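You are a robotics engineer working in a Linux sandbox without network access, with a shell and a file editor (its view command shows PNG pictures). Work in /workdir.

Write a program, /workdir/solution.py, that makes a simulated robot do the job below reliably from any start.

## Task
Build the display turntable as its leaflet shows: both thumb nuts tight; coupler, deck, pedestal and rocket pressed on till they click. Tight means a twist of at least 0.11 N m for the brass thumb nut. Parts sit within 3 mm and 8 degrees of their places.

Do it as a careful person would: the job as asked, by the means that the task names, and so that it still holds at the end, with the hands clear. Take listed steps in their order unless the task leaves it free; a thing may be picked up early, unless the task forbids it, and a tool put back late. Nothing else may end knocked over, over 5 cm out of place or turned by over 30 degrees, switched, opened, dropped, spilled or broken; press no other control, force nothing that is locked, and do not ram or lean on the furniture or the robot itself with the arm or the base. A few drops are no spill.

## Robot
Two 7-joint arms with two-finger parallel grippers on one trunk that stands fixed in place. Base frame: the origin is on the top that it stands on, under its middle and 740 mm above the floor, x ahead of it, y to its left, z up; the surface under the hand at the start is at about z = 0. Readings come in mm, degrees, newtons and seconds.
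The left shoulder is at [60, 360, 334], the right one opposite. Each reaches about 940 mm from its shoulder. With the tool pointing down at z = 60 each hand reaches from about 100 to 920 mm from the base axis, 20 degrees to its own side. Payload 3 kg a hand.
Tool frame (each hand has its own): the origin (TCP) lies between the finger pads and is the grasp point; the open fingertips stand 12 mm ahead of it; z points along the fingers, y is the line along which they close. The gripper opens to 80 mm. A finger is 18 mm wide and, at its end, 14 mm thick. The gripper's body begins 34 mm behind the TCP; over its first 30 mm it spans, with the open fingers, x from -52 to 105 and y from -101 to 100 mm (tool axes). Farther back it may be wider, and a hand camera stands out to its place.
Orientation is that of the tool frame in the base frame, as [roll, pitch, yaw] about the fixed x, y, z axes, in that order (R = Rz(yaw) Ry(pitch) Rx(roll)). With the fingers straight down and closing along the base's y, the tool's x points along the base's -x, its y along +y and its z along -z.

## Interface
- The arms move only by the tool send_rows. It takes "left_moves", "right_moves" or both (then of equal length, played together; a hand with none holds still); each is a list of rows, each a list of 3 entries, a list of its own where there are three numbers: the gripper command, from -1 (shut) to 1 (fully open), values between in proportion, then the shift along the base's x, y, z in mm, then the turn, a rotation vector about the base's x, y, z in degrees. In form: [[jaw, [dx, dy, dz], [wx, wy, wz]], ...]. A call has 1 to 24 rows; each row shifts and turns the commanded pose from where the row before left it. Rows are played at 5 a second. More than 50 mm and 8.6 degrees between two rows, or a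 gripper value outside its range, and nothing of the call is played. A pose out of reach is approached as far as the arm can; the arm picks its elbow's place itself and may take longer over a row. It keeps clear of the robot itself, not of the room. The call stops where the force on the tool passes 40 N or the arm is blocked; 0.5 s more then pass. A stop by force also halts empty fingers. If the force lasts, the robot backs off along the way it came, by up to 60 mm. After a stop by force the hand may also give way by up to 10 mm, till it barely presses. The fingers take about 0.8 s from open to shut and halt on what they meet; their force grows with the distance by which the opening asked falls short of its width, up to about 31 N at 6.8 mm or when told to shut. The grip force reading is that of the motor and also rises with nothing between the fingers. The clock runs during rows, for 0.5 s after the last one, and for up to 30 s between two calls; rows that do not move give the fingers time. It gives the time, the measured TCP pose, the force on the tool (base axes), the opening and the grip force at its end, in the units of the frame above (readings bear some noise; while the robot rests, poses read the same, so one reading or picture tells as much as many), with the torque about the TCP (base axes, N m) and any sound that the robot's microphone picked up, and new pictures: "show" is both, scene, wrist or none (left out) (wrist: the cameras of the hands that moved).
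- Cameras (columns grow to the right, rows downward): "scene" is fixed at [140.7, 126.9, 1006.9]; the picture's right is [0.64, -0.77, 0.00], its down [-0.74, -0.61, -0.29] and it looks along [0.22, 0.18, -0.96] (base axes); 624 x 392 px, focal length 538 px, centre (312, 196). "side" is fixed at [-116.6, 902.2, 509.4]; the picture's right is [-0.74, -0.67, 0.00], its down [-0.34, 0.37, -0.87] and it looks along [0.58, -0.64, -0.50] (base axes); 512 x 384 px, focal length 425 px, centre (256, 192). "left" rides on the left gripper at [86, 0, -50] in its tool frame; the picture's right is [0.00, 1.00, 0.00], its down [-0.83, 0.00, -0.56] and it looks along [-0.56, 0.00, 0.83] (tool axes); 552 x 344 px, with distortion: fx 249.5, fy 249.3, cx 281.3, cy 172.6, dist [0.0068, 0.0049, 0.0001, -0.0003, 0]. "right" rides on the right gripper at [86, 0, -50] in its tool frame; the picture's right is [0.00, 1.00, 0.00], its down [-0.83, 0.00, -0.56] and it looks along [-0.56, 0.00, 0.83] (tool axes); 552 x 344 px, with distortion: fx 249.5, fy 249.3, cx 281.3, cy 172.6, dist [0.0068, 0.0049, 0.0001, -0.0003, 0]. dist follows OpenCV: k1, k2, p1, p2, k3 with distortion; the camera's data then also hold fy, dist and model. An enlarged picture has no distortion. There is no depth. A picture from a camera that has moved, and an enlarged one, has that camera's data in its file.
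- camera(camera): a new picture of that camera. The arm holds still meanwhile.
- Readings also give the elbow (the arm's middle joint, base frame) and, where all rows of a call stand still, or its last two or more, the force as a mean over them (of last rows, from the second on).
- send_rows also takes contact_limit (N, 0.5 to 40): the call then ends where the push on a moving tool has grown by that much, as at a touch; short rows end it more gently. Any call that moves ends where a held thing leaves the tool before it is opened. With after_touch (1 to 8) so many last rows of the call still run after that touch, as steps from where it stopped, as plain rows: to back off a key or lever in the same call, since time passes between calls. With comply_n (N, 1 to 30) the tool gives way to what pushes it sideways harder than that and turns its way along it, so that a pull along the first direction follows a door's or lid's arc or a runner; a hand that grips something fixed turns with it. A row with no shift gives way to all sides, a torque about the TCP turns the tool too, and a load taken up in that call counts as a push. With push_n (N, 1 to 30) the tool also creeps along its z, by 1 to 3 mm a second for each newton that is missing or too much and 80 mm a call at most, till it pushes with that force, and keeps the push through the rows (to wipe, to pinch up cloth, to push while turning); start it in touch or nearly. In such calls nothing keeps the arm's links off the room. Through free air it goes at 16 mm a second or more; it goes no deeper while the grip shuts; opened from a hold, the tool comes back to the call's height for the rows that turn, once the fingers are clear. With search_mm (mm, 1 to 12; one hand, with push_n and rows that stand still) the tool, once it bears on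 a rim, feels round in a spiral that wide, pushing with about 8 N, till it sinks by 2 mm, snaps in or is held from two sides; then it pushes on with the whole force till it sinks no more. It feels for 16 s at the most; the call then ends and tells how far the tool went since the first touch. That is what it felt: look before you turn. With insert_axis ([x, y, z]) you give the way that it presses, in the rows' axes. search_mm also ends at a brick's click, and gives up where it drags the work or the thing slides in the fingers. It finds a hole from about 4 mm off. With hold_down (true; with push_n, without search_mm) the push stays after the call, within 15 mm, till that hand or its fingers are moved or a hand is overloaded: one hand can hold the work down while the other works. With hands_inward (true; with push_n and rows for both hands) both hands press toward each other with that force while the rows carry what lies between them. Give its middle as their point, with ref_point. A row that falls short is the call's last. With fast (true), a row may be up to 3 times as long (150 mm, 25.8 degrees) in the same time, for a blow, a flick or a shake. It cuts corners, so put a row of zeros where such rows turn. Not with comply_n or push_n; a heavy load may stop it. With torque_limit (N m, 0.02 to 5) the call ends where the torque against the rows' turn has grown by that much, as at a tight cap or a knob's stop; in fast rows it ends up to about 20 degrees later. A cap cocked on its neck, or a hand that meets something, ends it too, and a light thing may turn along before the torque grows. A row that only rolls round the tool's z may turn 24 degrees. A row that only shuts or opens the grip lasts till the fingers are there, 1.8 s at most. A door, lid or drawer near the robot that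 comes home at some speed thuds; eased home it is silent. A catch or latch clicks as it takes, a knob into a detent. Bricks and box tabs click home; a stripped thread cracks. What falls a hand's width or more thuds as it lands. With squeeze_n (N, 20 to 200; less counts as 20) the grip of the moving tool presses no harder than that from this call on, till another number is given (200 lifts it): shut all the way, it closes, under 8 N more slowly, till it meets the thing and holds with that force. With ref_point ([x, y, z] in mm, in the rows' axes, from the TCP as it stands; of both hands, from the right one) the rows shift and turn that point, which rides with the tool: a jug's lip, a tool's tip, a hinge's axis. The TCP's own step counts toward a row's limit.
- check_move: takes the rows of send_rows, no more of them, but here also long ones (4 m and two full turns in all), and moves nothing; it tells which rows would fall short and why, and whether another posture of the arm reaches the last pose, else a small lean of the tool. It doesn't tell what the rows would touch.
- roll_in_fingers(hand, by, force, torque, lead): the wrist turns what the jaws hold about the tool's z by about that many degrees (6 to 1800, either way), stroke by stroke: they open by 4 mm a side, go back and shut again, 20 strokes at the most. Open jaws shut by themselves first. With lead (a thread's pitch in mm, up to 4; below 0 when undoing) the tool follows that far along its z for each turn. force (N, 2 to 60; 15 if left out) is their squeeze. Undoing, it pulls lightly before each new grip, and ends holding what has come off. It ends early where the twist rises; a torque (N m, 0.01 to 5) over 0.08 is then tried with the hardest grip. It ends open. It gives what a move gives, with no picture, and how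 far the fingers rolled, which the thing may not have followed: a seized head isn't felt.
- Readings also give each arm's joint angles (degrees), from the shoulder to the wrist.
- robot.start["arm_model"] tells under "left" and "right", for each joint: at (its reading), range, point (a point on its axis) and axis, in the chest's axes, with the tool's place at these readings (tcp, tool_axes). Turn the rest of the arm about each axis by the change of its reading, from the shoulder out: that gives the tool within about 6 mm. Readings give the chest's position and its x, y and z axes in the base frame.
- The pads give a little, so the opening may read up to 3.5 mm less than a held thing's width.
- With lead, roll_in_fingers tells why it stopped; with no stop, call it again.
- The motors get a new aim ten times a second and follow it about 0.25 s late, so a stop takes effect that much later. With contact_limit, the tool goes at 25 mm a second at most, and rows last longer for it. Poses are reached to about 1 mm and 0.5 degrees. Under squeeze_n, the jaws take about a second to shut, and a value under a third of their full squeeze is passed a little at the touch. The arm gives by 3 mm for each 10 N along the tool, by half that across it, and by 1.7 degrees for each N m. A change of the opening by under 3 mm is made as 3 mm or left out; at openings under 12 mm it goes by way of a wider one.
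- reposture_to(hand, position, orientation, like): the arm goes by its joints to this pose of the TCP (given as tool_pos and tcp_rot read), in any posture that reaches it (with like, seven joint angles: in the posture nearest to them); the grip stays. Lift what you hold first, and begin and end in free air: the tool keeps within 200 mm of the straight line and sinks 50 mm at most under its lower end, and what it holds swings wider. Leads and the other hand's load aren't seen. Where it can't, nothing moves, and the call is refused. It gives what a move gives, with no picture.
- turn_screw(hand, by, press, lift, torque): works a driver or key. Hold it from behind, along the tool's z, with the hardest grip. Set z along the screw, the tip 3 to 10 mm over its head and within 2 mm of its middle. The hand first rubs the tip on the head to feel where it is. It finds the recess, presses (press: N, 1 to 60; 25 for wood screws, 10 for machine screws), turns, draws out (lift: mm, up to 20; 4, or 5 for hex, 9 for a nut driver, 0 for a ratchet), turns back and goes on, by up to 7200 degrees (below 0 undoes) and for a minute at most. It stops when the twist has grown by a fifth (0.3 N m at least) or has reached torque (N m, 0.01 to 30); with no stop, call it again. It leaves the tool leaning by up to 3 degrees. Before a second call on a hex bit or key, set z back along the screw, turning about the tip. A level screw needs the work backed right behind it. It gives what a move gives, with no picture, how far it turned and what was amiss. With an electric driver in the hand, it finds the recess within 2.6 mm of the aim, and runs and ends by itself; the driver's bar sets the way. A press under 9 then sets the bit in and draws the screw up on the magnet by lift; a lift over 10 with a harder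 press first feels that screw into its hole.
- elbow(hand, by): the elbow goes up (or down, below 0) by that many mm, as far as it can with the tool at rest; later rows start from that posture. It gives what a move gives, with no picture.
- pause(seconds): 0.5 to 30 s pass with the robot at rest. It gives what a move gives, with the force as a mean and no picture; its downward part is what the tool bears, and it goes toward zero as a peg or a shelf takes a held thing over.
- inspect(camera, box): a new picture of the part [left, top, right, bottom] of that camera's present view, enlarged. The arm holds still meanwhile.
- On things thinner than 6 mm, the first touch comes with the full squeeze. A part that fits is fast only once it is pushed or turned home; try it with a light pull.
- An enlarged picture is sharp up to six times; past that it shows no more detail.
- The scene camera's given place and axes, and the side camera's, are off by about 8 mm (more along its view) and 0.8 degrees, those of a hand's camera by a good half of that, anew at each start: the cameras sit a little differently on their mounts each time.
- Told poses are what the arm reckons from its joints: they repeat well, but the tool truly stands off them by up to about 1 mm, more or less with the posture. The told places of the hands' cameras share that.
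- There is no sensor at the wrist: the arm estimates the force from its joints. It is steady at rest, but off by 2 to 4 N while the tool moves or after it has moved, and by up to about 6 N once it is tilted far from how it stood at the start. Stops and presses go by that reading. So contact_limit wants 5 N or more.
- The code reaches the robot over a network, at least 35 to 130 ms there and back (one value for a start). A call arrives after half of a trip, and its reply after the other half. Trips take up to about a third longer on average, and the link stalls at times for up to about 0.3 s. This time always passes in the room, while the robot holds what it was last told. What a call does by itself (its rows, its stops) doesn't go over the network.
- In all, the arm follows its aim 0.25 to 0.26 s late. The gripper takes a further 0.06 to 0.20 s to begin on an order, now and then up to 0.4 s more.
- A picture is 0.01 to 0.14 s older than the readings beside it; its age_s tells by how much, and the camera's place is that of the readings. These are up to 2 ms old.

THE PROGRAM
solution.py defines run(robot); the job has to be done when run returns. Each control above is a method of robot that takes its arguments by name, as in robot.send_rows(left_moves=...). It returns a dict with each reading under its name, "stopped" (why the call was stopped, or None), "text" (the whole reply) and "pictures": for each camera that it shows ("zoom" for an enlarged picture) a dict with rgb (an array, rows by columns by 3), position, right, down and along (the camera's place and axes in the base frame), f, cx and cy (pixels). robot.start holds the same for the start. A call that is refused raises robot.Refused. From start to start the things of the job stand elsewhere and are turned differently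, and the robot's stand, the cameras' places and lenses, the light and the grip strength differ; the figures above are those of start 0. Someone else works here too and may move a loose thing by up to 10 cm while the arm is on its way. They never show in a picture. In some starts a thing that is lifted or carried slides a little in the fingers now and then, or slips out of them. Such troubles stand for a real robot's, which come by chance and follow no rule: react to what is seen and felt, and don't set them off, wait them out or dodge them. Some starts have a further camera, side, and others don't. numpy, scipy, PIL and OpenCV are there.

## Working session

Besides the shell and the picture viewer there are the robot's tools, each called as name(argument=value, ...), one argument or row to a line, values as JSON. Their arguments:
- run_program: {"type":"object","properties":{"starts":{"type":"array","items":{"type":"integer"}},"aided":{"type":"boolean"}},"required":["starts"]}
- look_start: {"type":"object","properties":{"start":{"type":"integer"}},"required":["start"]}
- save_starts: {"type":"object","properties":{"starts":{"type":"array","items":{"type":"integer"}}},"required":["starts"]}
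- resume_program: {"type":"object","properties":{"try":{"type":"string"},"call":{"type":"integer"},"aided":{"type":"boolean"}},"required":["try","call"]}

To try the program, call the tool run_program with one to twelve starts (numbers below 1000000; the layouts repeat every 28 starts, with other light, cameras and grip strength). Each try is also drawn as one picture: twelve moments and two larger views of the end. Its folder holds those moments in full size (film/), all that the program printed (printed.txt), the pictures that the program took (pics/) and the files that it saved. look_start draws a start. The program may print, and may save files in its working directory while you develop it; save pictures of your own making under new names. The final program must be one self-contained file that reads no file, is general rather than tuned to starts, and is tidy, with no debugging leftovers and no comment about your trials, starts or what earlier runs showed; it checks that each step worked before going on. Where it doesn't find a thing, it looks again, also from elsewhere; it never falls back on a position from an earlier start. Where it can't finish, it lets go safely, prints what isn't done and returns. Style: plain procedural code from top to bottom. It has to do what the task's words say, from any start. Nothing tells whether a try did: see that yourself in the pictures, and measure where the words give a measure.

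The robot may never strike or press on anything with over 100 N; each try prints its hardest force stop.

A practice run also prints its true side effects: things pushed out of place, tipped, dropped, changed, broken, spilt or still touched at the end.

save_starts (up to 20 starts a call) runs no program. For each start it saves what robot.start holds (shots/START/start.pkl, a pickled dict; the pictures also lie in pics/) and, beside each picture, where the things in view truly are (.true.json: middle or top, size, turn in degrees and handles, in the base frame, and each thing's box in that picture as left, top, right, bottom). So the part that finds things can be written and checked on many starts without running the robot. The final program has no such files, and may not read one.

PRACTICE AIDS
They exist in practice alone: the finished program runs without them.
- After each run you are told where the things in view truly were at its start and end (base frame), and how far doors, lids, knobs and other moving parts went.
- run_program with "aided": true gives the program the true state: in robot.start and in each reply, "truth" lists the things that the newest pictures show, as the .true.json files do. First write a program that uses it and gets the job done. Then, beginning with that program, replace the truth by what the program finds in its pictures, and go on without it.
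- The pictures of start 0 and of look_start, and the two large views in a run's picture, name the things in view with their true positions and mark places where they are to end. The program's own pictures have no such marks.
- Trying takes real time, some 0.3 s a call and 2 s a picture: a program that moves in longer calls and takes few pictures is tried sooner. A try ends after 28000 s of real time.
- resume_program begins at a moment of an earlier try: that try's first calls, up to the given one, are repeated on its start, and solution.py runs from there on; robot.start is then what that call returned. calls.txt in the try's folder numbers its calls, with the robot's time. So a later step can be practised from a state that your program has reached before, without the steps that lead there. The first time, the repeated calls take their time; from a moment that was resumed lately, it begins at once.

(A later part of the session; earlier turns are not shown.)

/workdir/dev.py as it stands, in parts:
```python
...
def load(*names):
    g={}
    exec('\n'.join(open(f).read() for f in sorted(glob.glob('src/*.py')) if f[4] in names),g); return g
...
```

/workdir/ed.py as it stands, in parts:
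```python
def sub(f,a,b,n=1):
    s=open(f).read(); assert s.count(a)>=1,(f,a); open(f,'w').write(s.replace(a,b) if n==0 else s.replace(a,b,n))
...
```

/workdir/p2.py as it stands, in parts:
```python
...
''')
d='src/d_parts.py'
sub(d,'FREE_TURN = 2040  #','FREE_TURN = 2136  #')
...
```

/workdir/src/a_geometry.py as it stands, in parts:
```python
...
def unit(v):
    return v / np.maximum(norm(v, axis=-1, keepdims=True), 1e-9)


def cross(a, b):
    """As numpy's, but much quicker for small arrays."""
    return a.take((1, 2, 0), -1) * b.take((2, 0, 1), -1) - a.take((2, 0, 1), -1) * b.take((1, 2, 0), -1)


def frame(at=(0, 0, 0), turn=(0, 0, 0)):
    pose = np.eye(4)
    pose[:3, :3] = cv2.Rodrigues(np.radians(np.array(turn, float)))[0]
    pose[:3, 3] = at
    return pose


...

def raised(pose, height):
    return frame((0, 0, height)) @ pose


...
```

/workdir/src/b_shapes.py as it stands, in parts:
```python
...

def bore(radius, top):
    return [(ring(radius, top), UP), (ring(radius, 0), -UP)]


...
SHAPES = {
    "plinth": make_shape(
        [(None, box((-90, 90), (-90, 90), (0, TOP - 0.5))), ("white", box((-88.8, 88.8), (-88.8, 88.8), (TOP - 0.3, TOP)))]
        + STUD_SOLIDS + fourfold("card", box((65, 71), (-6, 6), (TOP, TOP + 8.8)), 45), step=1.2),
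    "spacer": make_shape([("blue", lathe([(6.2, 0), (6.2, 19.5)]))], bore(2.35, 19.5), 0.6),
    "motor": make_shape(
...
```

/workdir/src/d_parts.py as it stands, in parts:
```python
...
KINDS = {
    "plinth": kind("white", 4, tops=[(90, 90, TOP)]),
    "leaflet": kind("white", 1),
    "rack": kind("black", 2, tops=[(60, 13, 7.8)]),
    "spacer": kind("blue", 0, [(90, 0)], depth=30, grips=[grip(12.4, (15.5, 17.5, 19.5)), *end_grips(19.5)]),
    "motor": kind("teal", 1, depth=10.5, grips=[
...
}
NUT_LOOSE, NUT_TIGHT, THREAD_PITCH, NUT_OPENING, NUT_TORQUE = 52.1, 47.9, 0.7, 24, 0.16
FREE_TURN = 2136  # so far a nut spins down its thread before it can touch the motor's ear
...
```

View /workdir/v/a.png

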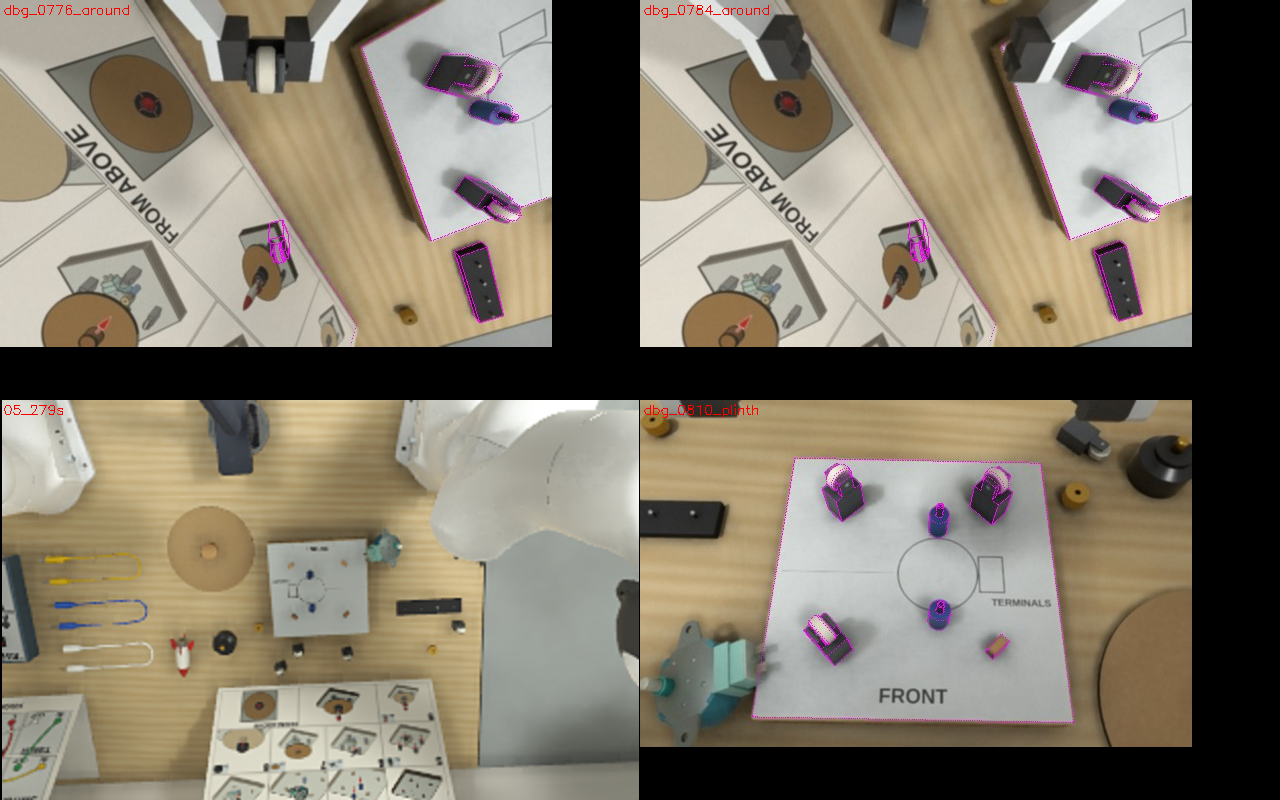

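```bash
cd /workdir; grep -n "^stock" runs/044_start138/log.txt | cut -c1-260; grep -n "pedestal" runs/044_start138/log.txt | grep -v stock | cut -c1-150 | tail -8; sed -n 1,40p t26.py; cat dev.py
```

```text
34:stock ['coupler:0.61', 'deck:0.68', 'leaflet:1.00', 'motor:0.43', 'nut:0.69', 'nut:0.75', 'pedestal:0.48', 'plinth:1.00', 'post:0.50', 'post:0.52', 'post:0.53', 'post:0.58', 'rack:0.62', 'rocket:0.66', 'spacer:0.64', 'spacer:0.67']
212:stock ['coupler:0.62', 'deck:0.72', 'leaflet:1.00', 'motor:0.26', 'nut:0.70', 'nut:0.74', 'pedestal:0.49', 'plinth:1.00', 'post:0.45', 'post:0.51', 'post:0.58', 'post:0.59', 'rack:0.75', 'rocket:0.55']
246:stock ['coupler:0.57', 'deck:0.74', 'leaflet:1.00', 'motor:0.25', 'nut:0.75', 'nut:0.80', 'pedestal:0.53', 'plinth:1.00', 'post:0.43', 'post:0.50', 'post:0.52', 'post:0.57', 'rack:0.63', 'rocket:0.63']
278:stock ['coupler:0.56', 'deck:0.72', 'leaflet:1.00', 'motor:0.25', 'nut:0.68', 'nut:0.78', 'pedestal:0.49', 'plinth:1.00', 'post:0.53', 'post:0.55', 'post:0.57', 'post:0.62', 'rack:0.70', 'rocket:0.64']
313:stock ['coupler:0.62', 'deck:0.75', 'leaflet:1.00', 'motor:0.30', 'nut:0.76', 'nut:0.82', 'pedestal:0.55', 'plinth:1.00', 'post:0.46', 'post:0.51', 'post:0.57', 'post:0.58', 'rack:0.77', 'rocket:0.59']
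346:stock ['coupler:0.56', 'deck:0.71', 'leaflet:1.00', 'motor:0.27', 'nut:0.75', 'nut:0.78', 'pedestal:0.54', 'plinth:1.00', 'post:0.45', 'post:0.47', 'post:0.50', 'post:0.55', 'rack:0.56', 'rocket:0.64']
380:stock ['coupler:0.58', 'deck:0.70', 'leaflet:1.00', 'motor:0.26', 'nut:0.72', 'nut:0.74', 'pedestal:0.57', 'plinth:1.00', 'post:0.56', 'post:0.56', 'post:0.57', 'post:0.64', 'rack:0.72', 'rocket:0.64']
414:stock ['coupler:0.63', 'deck:0.72', 'leaflet:1.00', 'motor:0.28', 'nut:0.70', 'nut:0.81', 'pedestal:0.47', 'plinth:1.00', 'post:0.46', 'post:0.50', 'post:0.57', 'post:0.58', 'rack:0.75', 'rocket:0.50']
449:stock ['coupler:0.57', 'deck:0.73', 'leaflet:1.00', 'motor:0.24', 'nut:0.72', 'nut:0.79', 'pedestal:0.53', 'plinth:1.00', 'post:0.42', 'post:0.43', 'post:0.50', 'post:0.54', 'rack:0.64', 'rocket:0.64']
500:stock ['coupler:0.56', 'deck:0.72', 'leaflet:1.00', 'motor:0.24', 'nut:0.68', 'nut:0.70', 'pedestal:0.56', 'plinth:1.00', 'post:0.48', 'post:0.55', 'post:0.56', 'post:0.60', 'rack:0.64', 'rocket:0.64']
535:stock ['coupler:0.65', 'deck:0.76', 'leaflet:1.00', 'motor:0.26', 'nut:0.66', 'nut:0.74', 'pedestal:0.56', 'plinth:1.00', 'post:0.45', 'post:0.51', 'post:0.52', 'post:0.56', 'rack:0.74', 'rocket:0.65']
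569:stock ['coupler:0.57', 'deck:0.74', 'leaflet:1.00', 'motor:0.27', 'nut:0.76', 'nut:0.77', 'pedestal:0.54', 'plinth:1.00', 'post:0.44', 'post:0.51', 'post:0.53', 'post:0.57', 'rack:0.63', 'rocket:0.63']
601:stock ['coupler:0.56', 'deck:0.70', 'leaflet:1.00', 'motor:0.25', 'nut:0.69', 'nut:0.70', 'pedestal:0.56', 'plinth:1.00', 'post:0.54', 'post:0.56', 'post:0.56', 'post:0.63', 'rack:0.55', 'rocket:0.65']
638:stock ['coupler:0.63', 'deck:0.75', 'leaflet:1.00', 'motor:0.27', 'nut:0.74', 'nut:0.78', 'pedestal:0.50', 'plinth:1.00', 'post:0.45', 'post:0.52', 'post:0.58', 'post:0.58', 'rack:0.73', 'rocket:0.59']
700:stock ['leaflet:1.00', 'plinth:1.00', 'post:0.34', 'post:0.45', 'post:0.48', 'post:0.56', 'rack:0.54']
833:stock ['leaflet:1.00', 'plinth:1.00', 'post:0.34', 'post:0.62', 'rack:0.67']
934:stock ['leaflet:1.00', 'plinth:1.00', 'post:0.49', 'rack:0.80']
973:stock ['leaflet:1.00', 'plinth:1.00', 'post:0.53', 'rack:0.62']
985:stock ['leaflet:1.00', 'plinth:1.00', 'post:0.51', 'rack:0.44']
999:stock ['leaflet:1.00', 'plinth:1.00', 'post:0.54', 'rack:0.59']
1012:stock ['leaflet:1.00', 'plinth:1.00', 'post:0.57', 'rack:0.62']
375:new pedestal [389.03 -66.4   20.5 ] lean 0 yaw 0 sure 0.57 T[391.0, -66.0, 21.0] y81.0 t0 d2.0
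411:new pedestal [389.46 -68.19  20.5 ] lean 0 yaw 0 sure 0.47 T[391.0, -66.0, 21.0] y81.0 t0 d2.7
444:new pedestal [388.98 -67.02  20.5 ] lean 0 yaw 0 sure 0.53 T[391.0, -66.0, 21.0] y81.0 t0 d2.3
495:new pedestal [389.21 -66.95  20.5 ] lean 0 yaw -0 sure 0.56 T[391.0, -66.0, 21.0] y81.0 t0 d2.0
529:new pedestal [389.46 -67.3   20.5 ] lean 0 yaw -0 sure 0.56 T[391.0, -66.0, 21.0] y81.0 t0 d2.0
564:new pedestal [388.72 -66.97  20.5 ] lean 0 yaw 0 sure 0.54 T[391.0, -66.0, 21.0] y81.0 t0 d2.5
595:new pedestal [388.97 -66.82  20.5 ] lean 0 yaw -0 sure 0.56 T[391.0, -66.0, 21.0] y81.0 t0 d2.2
635:new pedestal [389.14 -66.95  20.5 ] lean 0 yaw -0 sure 0.50 T[391.0, -66.0, 21.0] y81.0 t0 d2.1
from t15 import *
import re
src=open('src/f_arm.py').read(); i=src.index('def arm_room'); j=src.index('def hand_room')
exec(src[i:j].replace('def arm_room','def arm_terms').replace('return np.min([np.minimum(joints','return np.array([np.minimum(joints').replace('], axis=0)','])'),globals())
NAMES='limit shoulder bar fixed wall lower obst refused'.split()
def mkcell(s):
    things,P=layout(s); L=[t for t in things if t.name=='leaflet'][0]
    wood=np.float32((GROUND[...,1]<L.pose[1,3]+315)&(GROUND[...,0]<L.pose[0,3]-96)&(GROUND[...,1]>L.pose[1,3]-380)&(GROUND[...,0]>60))
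    return SimpleNamespace(things=things,plinth=P,ground=wood>0,failed=[],refused=[np.full(7,999)],now={'left_joint angles':[0,0,0,120,0,60,0]})
def best(pose,around,trav=False):
    Q=postures(pose)
    if not len(Q): return 'none'
    T=arm_terms(Q,around,trav); k=T.min(0).argmax(); return f"{T[:,k].min():.0f}{NAMES[T[:,k].argmin()][:3]} {Q[k,2:6].round().astype(int).tolist()}"
def near(cell,name,at): return min((t for t in cell.things if t.name==name),key=lambda t:norm(middle_of(t)[:2]-at))
if __name__=='__main__':
    cell=mkcell(2); A=surroundings(cell)
    for yaw in range(0,360,30): print(yaw,*[best(pointing_down((247,304,z),yaw),A,t) for z,t in ((64,0),(109,0),(109,1))],sep=' | ')
    for s,name,at in ((15,'nut',(159,265)),(22,'post',(160,313)),(23,'rocket',(448,75))):
        cell=mkcell(s); t=near(cell,name,at); print(s,name,vec(t.pose),[(o.name,middle_of(o).round(),round(cKDTree(moved(o.pose,o.shape.skin)).query(moved(t.pose,t.shape.skin))[0].min())) for o in cell.things if o is not t and cKDTree(moved(o.pose,o.shape.skin)).query(moved(t.pose,t.shape.skin))[0].min()<70])
import pickle,glob,time,sys
def load(*names):
    g={}
    exec('\n'.join(open(f).read() for f in sorted(glob.glob('src/*.py')) if f[4] in names),g); return g
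globals().update(load(*'abc'))
np.set_printoptions(precision=2,suppress=True,linewidth=200)
def vec(T): return np.r_[T[:3,3],turn_of(T)]
def camT(p):
    T=np.eye(4); T[:3,:3]=Rotation.from_matrix(np.array([p['right'],p['down'],p['along']]).T).as_matrix(); T[:3,3]=p['position']; return T
def readT(r,h):
    T=np.eye(4); T[:3,:3]=Rotation.from_euler('xyz',r[h+'_tcp_rot'],degrees=True).as_matrix(); T[:3,3]=r[h+'_tool_pos']; return T
def mkview(p,fix=np.eye(4)):
    return SimpleNamespace(told=camT(p),camera=camT(p)@fix,f=p['f'],centre=np.array([p['cx'],p['cy']])-0.5,rgb=p['rgb'],size=np.array(p['rgb'].shape[1::-1]),image=cv2.GaussianBlur(p['rgb'].astype(np.float32),(0,0),0.8),screens=[])
def draw(view,items,scale=2,screens=()):
    im=cv2.resize(np.uint8(view.image)[:,:,::-1],None,fx=scale,fy=scale,interpolation=cv2.INTER_CUBIC)
    for m,T in items:
        for a in (outline(view,m,T,screens)[1]+0.5)*scale-0.5: cv2.circle(im,(int(a[0]*16),int(a[1]*16)),8,(255,0,255),-1,cv2.LINE_AA,4)
    return im
RUNS=sorted(glob.glob('runs/03[12]_*'))
```

```bash
cd /workdir; cp -r src src_bak6
cat ed.py; grep -h "^close" runs/043_*/log.txt | awk '{for(i=1;i<=NF;i++) if($i=="sure") print $3,$2,$(i+1)}' | sort -k1,1 -k3,3n | awk '{a[$1]=a[$1]" "$3; s[$1]=s[$1]" "$2} END{for(k in a) print k, substr(a[k],1,70), "| share", substr(s[k],1,40)}'; grep -h "^close" runs/044_*/log.txt | grep -v " t0 \| t90 \| t95 \| t102 " | cut -c1-130 | awk '{print $2,$3,$(NF-9),$(NF-6),$(NF-5),$(NF-1)}' | sort -k2,2 | uniq | head -40
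```

```text
def sub(f,a,b,n=1):
    s=open(f).read(); assert s.count(a)>=1,(f,a); open(f,'w').write(s.replace(a,b) if n==0 else s.replace(a,b,n))
def redef(f,name,new):
    "replace a top-level def"
    import re
    s=open(f).read(); m=re.search(r'^def '+name+r'\(.*?(?=^\S|\Z)',s[s.index('def '+name+'('):].replace('def '+name+'(','def '+name+'(',1),re.S|re.M)
    i=s.index('def '+name+'('); m=re.search(r'\n\n\n(?=\S)',s[i:]); j=i+m.start() if m else len(s.rstrip('\n'))
    open(f,'w').write(s[:i]+new.strip('\n')+s[j:] if new.strip() else s[:i].rstrip('\n')+s[j:])
spacer  0.00 0.00 0.57 0.66 0.68 0.72 0.73 0.75 0.77 0.77 0.77 0.79 0.79 0.80 | share  0.00 0.05 0.74 0.79 0.92 0.94 0.84 0.95
nut  0.00 0.00 0.26 0.27 0.35 0.43 0.48 0.50 0.52 0.52 0.53 0.55 0.56 0.56 | share  0.00 0.02 0.71 0.68 0.44 0.45 0.50 0.55
rocket  0.46 0.48 0.55 0.55 0.56 0.56 0.57 0.58 0.59 0.60 0.61 0.63 0.64 0.65 | share  0.68 0.74 0.68 0.87 0.77 0.84 0.74 0.73
coupler  0.44 0.47 0.48 0.55 0.60 0.68 0.70 0.71 0.72 0.72 0.73 0.74 | share  0.80 0.84 0.90 0.90 0.71 0.85 0.87 0.86
motor  0.26 0.27 0.27 0.28 0.30 0.30 0.31 0.32 0.32 0.33 0.35 0.35 0.38 0.40 | share  0.55 0.56 0.57 0.53 0.55 0.67 0.65 0.64
pedestal  0.27 0.27 0.30 0.32 0.34 0.45 0.46 0.46 0.62 | share  0.64 0.72 0.79 0.59 0.62 0.81 0.79 0.81
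deck  0.47 0.60 0.64 0.67 0.75 0.78 0.79 0.85 | share  0.50 0.64 0.68 0.71 0.80 0.83 0.82 0.90
post  0.23 0.30 0.34 0.39 0.41 0.44 0.47 0.50 0.50 0.50 0.50 0.51 0.51 0.52 | share  0.85 0.85 0.86 0.88 0.74 0.61 0.74 0.77
0.16 coupler yaw 0.06 T[288.0, t155
0.19 coupler yaw 0.07 T[288.0, t155
0.22 coupler yaw 0.11 T[288.0, t155
0.23 coupler yaw 0.09 T[288.0, t155
0.23 coupler yaw 0.10 T[288.0, t155
0.23 coupler yaw 0.11 T[288.0, t155
0.24 coupler yaw 0.10 T[288.0, t155
0.24 coupler yaw 0.11 T[288.0, t155
0.25 coupler yaw 0.12 T[288.0, t155
0.26 coupler yaw 0.12 T[288.0, t155
0.27 coupler yaw 0.11 T[288.0, t155
0.27 coupler yaw 0.13 T[288.0, t155
0.28 coupler yaw 0.13 T[288.0, t155
0.37 coupler yaw 0.22 T[365.0, t155
0.41 coupler yaw 0.28 T[365.0, t155
0.42 coupler yaw 0.29 T[288.0, t155
0.44 coupler yaw 0.28 T[170.0, t155
0.48 coupler yaw 0.31 T[170.0, t155
0.64 coupler yaw 0.35 T[364.0, t180
0.65 coupler yaw 0.32 T[364.0, t180
0.66 coupler yaw 0.50 T[364.0, t180
0.73 coupler yaw 0.55 T[173.0, t180
0.82 coupler yaw 0.66 T[173.0, t180
0.08 deck yaw 0.07 T[271.0, t11
0.09 deck yaw 0.07 T[271.0, t11
0.09 deck yaw 0.08 T[271.0, t11
0.11 deck yaw 0.09 T[271.0, t11
0.12 deck yaw 0.10 T[271.0, t11
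0.12 deck yaw 0.11 T[271.0, t11
0.13 deck yaw 0.11 T[271.0, t11
0.14 deck yaw 0.12 T[271.0, t11
0.15 deck yaw 0.13 T[271.0, t11
0.17 deck yaw 0.15 T[271.0, t11
0.18 deck yaw 0.16 T[271.0, t11
0.20 deck yaw 0.17 T[271.0, t11
0.20 deck yaw 0.18 T[271.0, t11
0.21 deck yaw 0.19 T[271.0, t11
0.22 deck yaw 0.20 T[271.0, t11
0.23 deck yaw 0.20 T[271.0, t11
0.24 deck yaw 0.21 T[271.0, t11
```

```bash
cd /workdir; cat > e1.py <<'E'
from ed import *
sub('src/a_geometry.py','''def raised(pose, height):''','''def turning(a, b, about=(0, 0, 0)):
    """The shortest turn, about this point, that takes direction a to direction b."""
    axis = cross(a, b) + (1e-6, 0, 0)
    return frame(about, unit(axis) * np.degrees(np.arctan2(norm(axis), a @ b))) @ frame(-np.array(about))


def directions(count):
    """Unit vectors spread evenly all round."""
    z, angle = np.linspace(1, -1, count), np.arange(count) * np.pi * (3 - np.sqrt(5))
    return np.c_[np.sqrt(1 - z * z) * np.cos(angle), np.sqrt(1 - z * z) * np.sin(angle), z]


def raised(pose, height):''')
sub('src/b_shapes.py','''def bore(radius, top):''','''def falls_of(shape):
    """Many ways up in which the shape could be let go on a level top, and for each the way up in which it comes to rest."""
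    weight = np.average([points.mean(0) for _, points in shape.solids], 0, [ConvexHull(points).volume for _, points in shape.solids])
    ups = np.r_[directions(4000), -np.unique(ConvexHull(shape.corners).equations[:, :3].round(4), axis=0)]
    height, tree = (ups @ (weight - shape.corners).T).max(1), cKDTree(ups)
    distance, near = tree.query(ups, 25)
    onward = near[np.arange(len(ups)), ((height[near] - height[:, None]) / (distance + 1e-3)).argmin(1)]
    for _ in range(8):
        onward = onward[onward]
    return SimpleNamespace(starts=tree, ends=ups[onward])


def bore(radius, top):''')
sub('src/d_parts.py','''NUT_LOOSE, NUT_TIGHT''','''FALLS = {name: falls_of(SHAPES[name]) for name, known in KINDS.items() if known.grips}
NUT_LOOSE, NUT_TIGHT''')
E
python e1.py; cat > t40.py <<'E'
from dev import *
t0=time.time(); globals().update(load(*'abcd')); print(time.time()-t0)
from collections import Counter
for n,F in FALLS.items():
    E=F.ends[:4000]; lean=np.degrees(np.arccos(E[:,2].clip(-1,1))).round(); az=np.degrees(np.arctan2(E[:,1],E[:,0])).round(); s=KINDS[n].symmetry
    az=np.where((lean<2)|(lean>178),0,az%(360/s) if s else 0)
    print(n,[(int(a),int(b),f'{c/40:.0f}%') for (a,b),c in Counter(zip(lean,az)).most_common(14) if c>8])
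E
python t40.py
```

```text
0.8410725593566895
spacer [(90, 0, '84%'), (0, 0, '8%'), (180, 0, '8%')]
motor [(0, 0, '50%'), (162, 180, '30%'), (90, 325, '6%'), (90, 35, '5%'), (121, 35, '4%'), (121, 325, '3%'), (103, 125, '1%'), (103, 235, '1%'), (134, 315, '1%')]
nut [(90, 0, '44%'), (180, 0, '24%'), (51, 0, '20%'), (0, 0, '12%')]
post [(90, 90, '56%'), (90, 0, '38%'), (0, 0, '6%')]
coupler [(0, 0, '49%'), (155, 45, '44%'), (90, 45, '6%'), (180, 0, '2%')]
deck [(180, 0, '51%'), (0, 0, '49%')]
pedestal [(131, 0, '40%'), (90, 0, '40%'), (0, 0, '20%'), (180, 0, '0%')]
rocket [(95, 45, '67%'), (102, 86, '8%'), (102, 14, '7%'), (101, 68, '6%'), (0, 0, '5%'), (102, 76, '3%'), (102, 4, '3%')]
```

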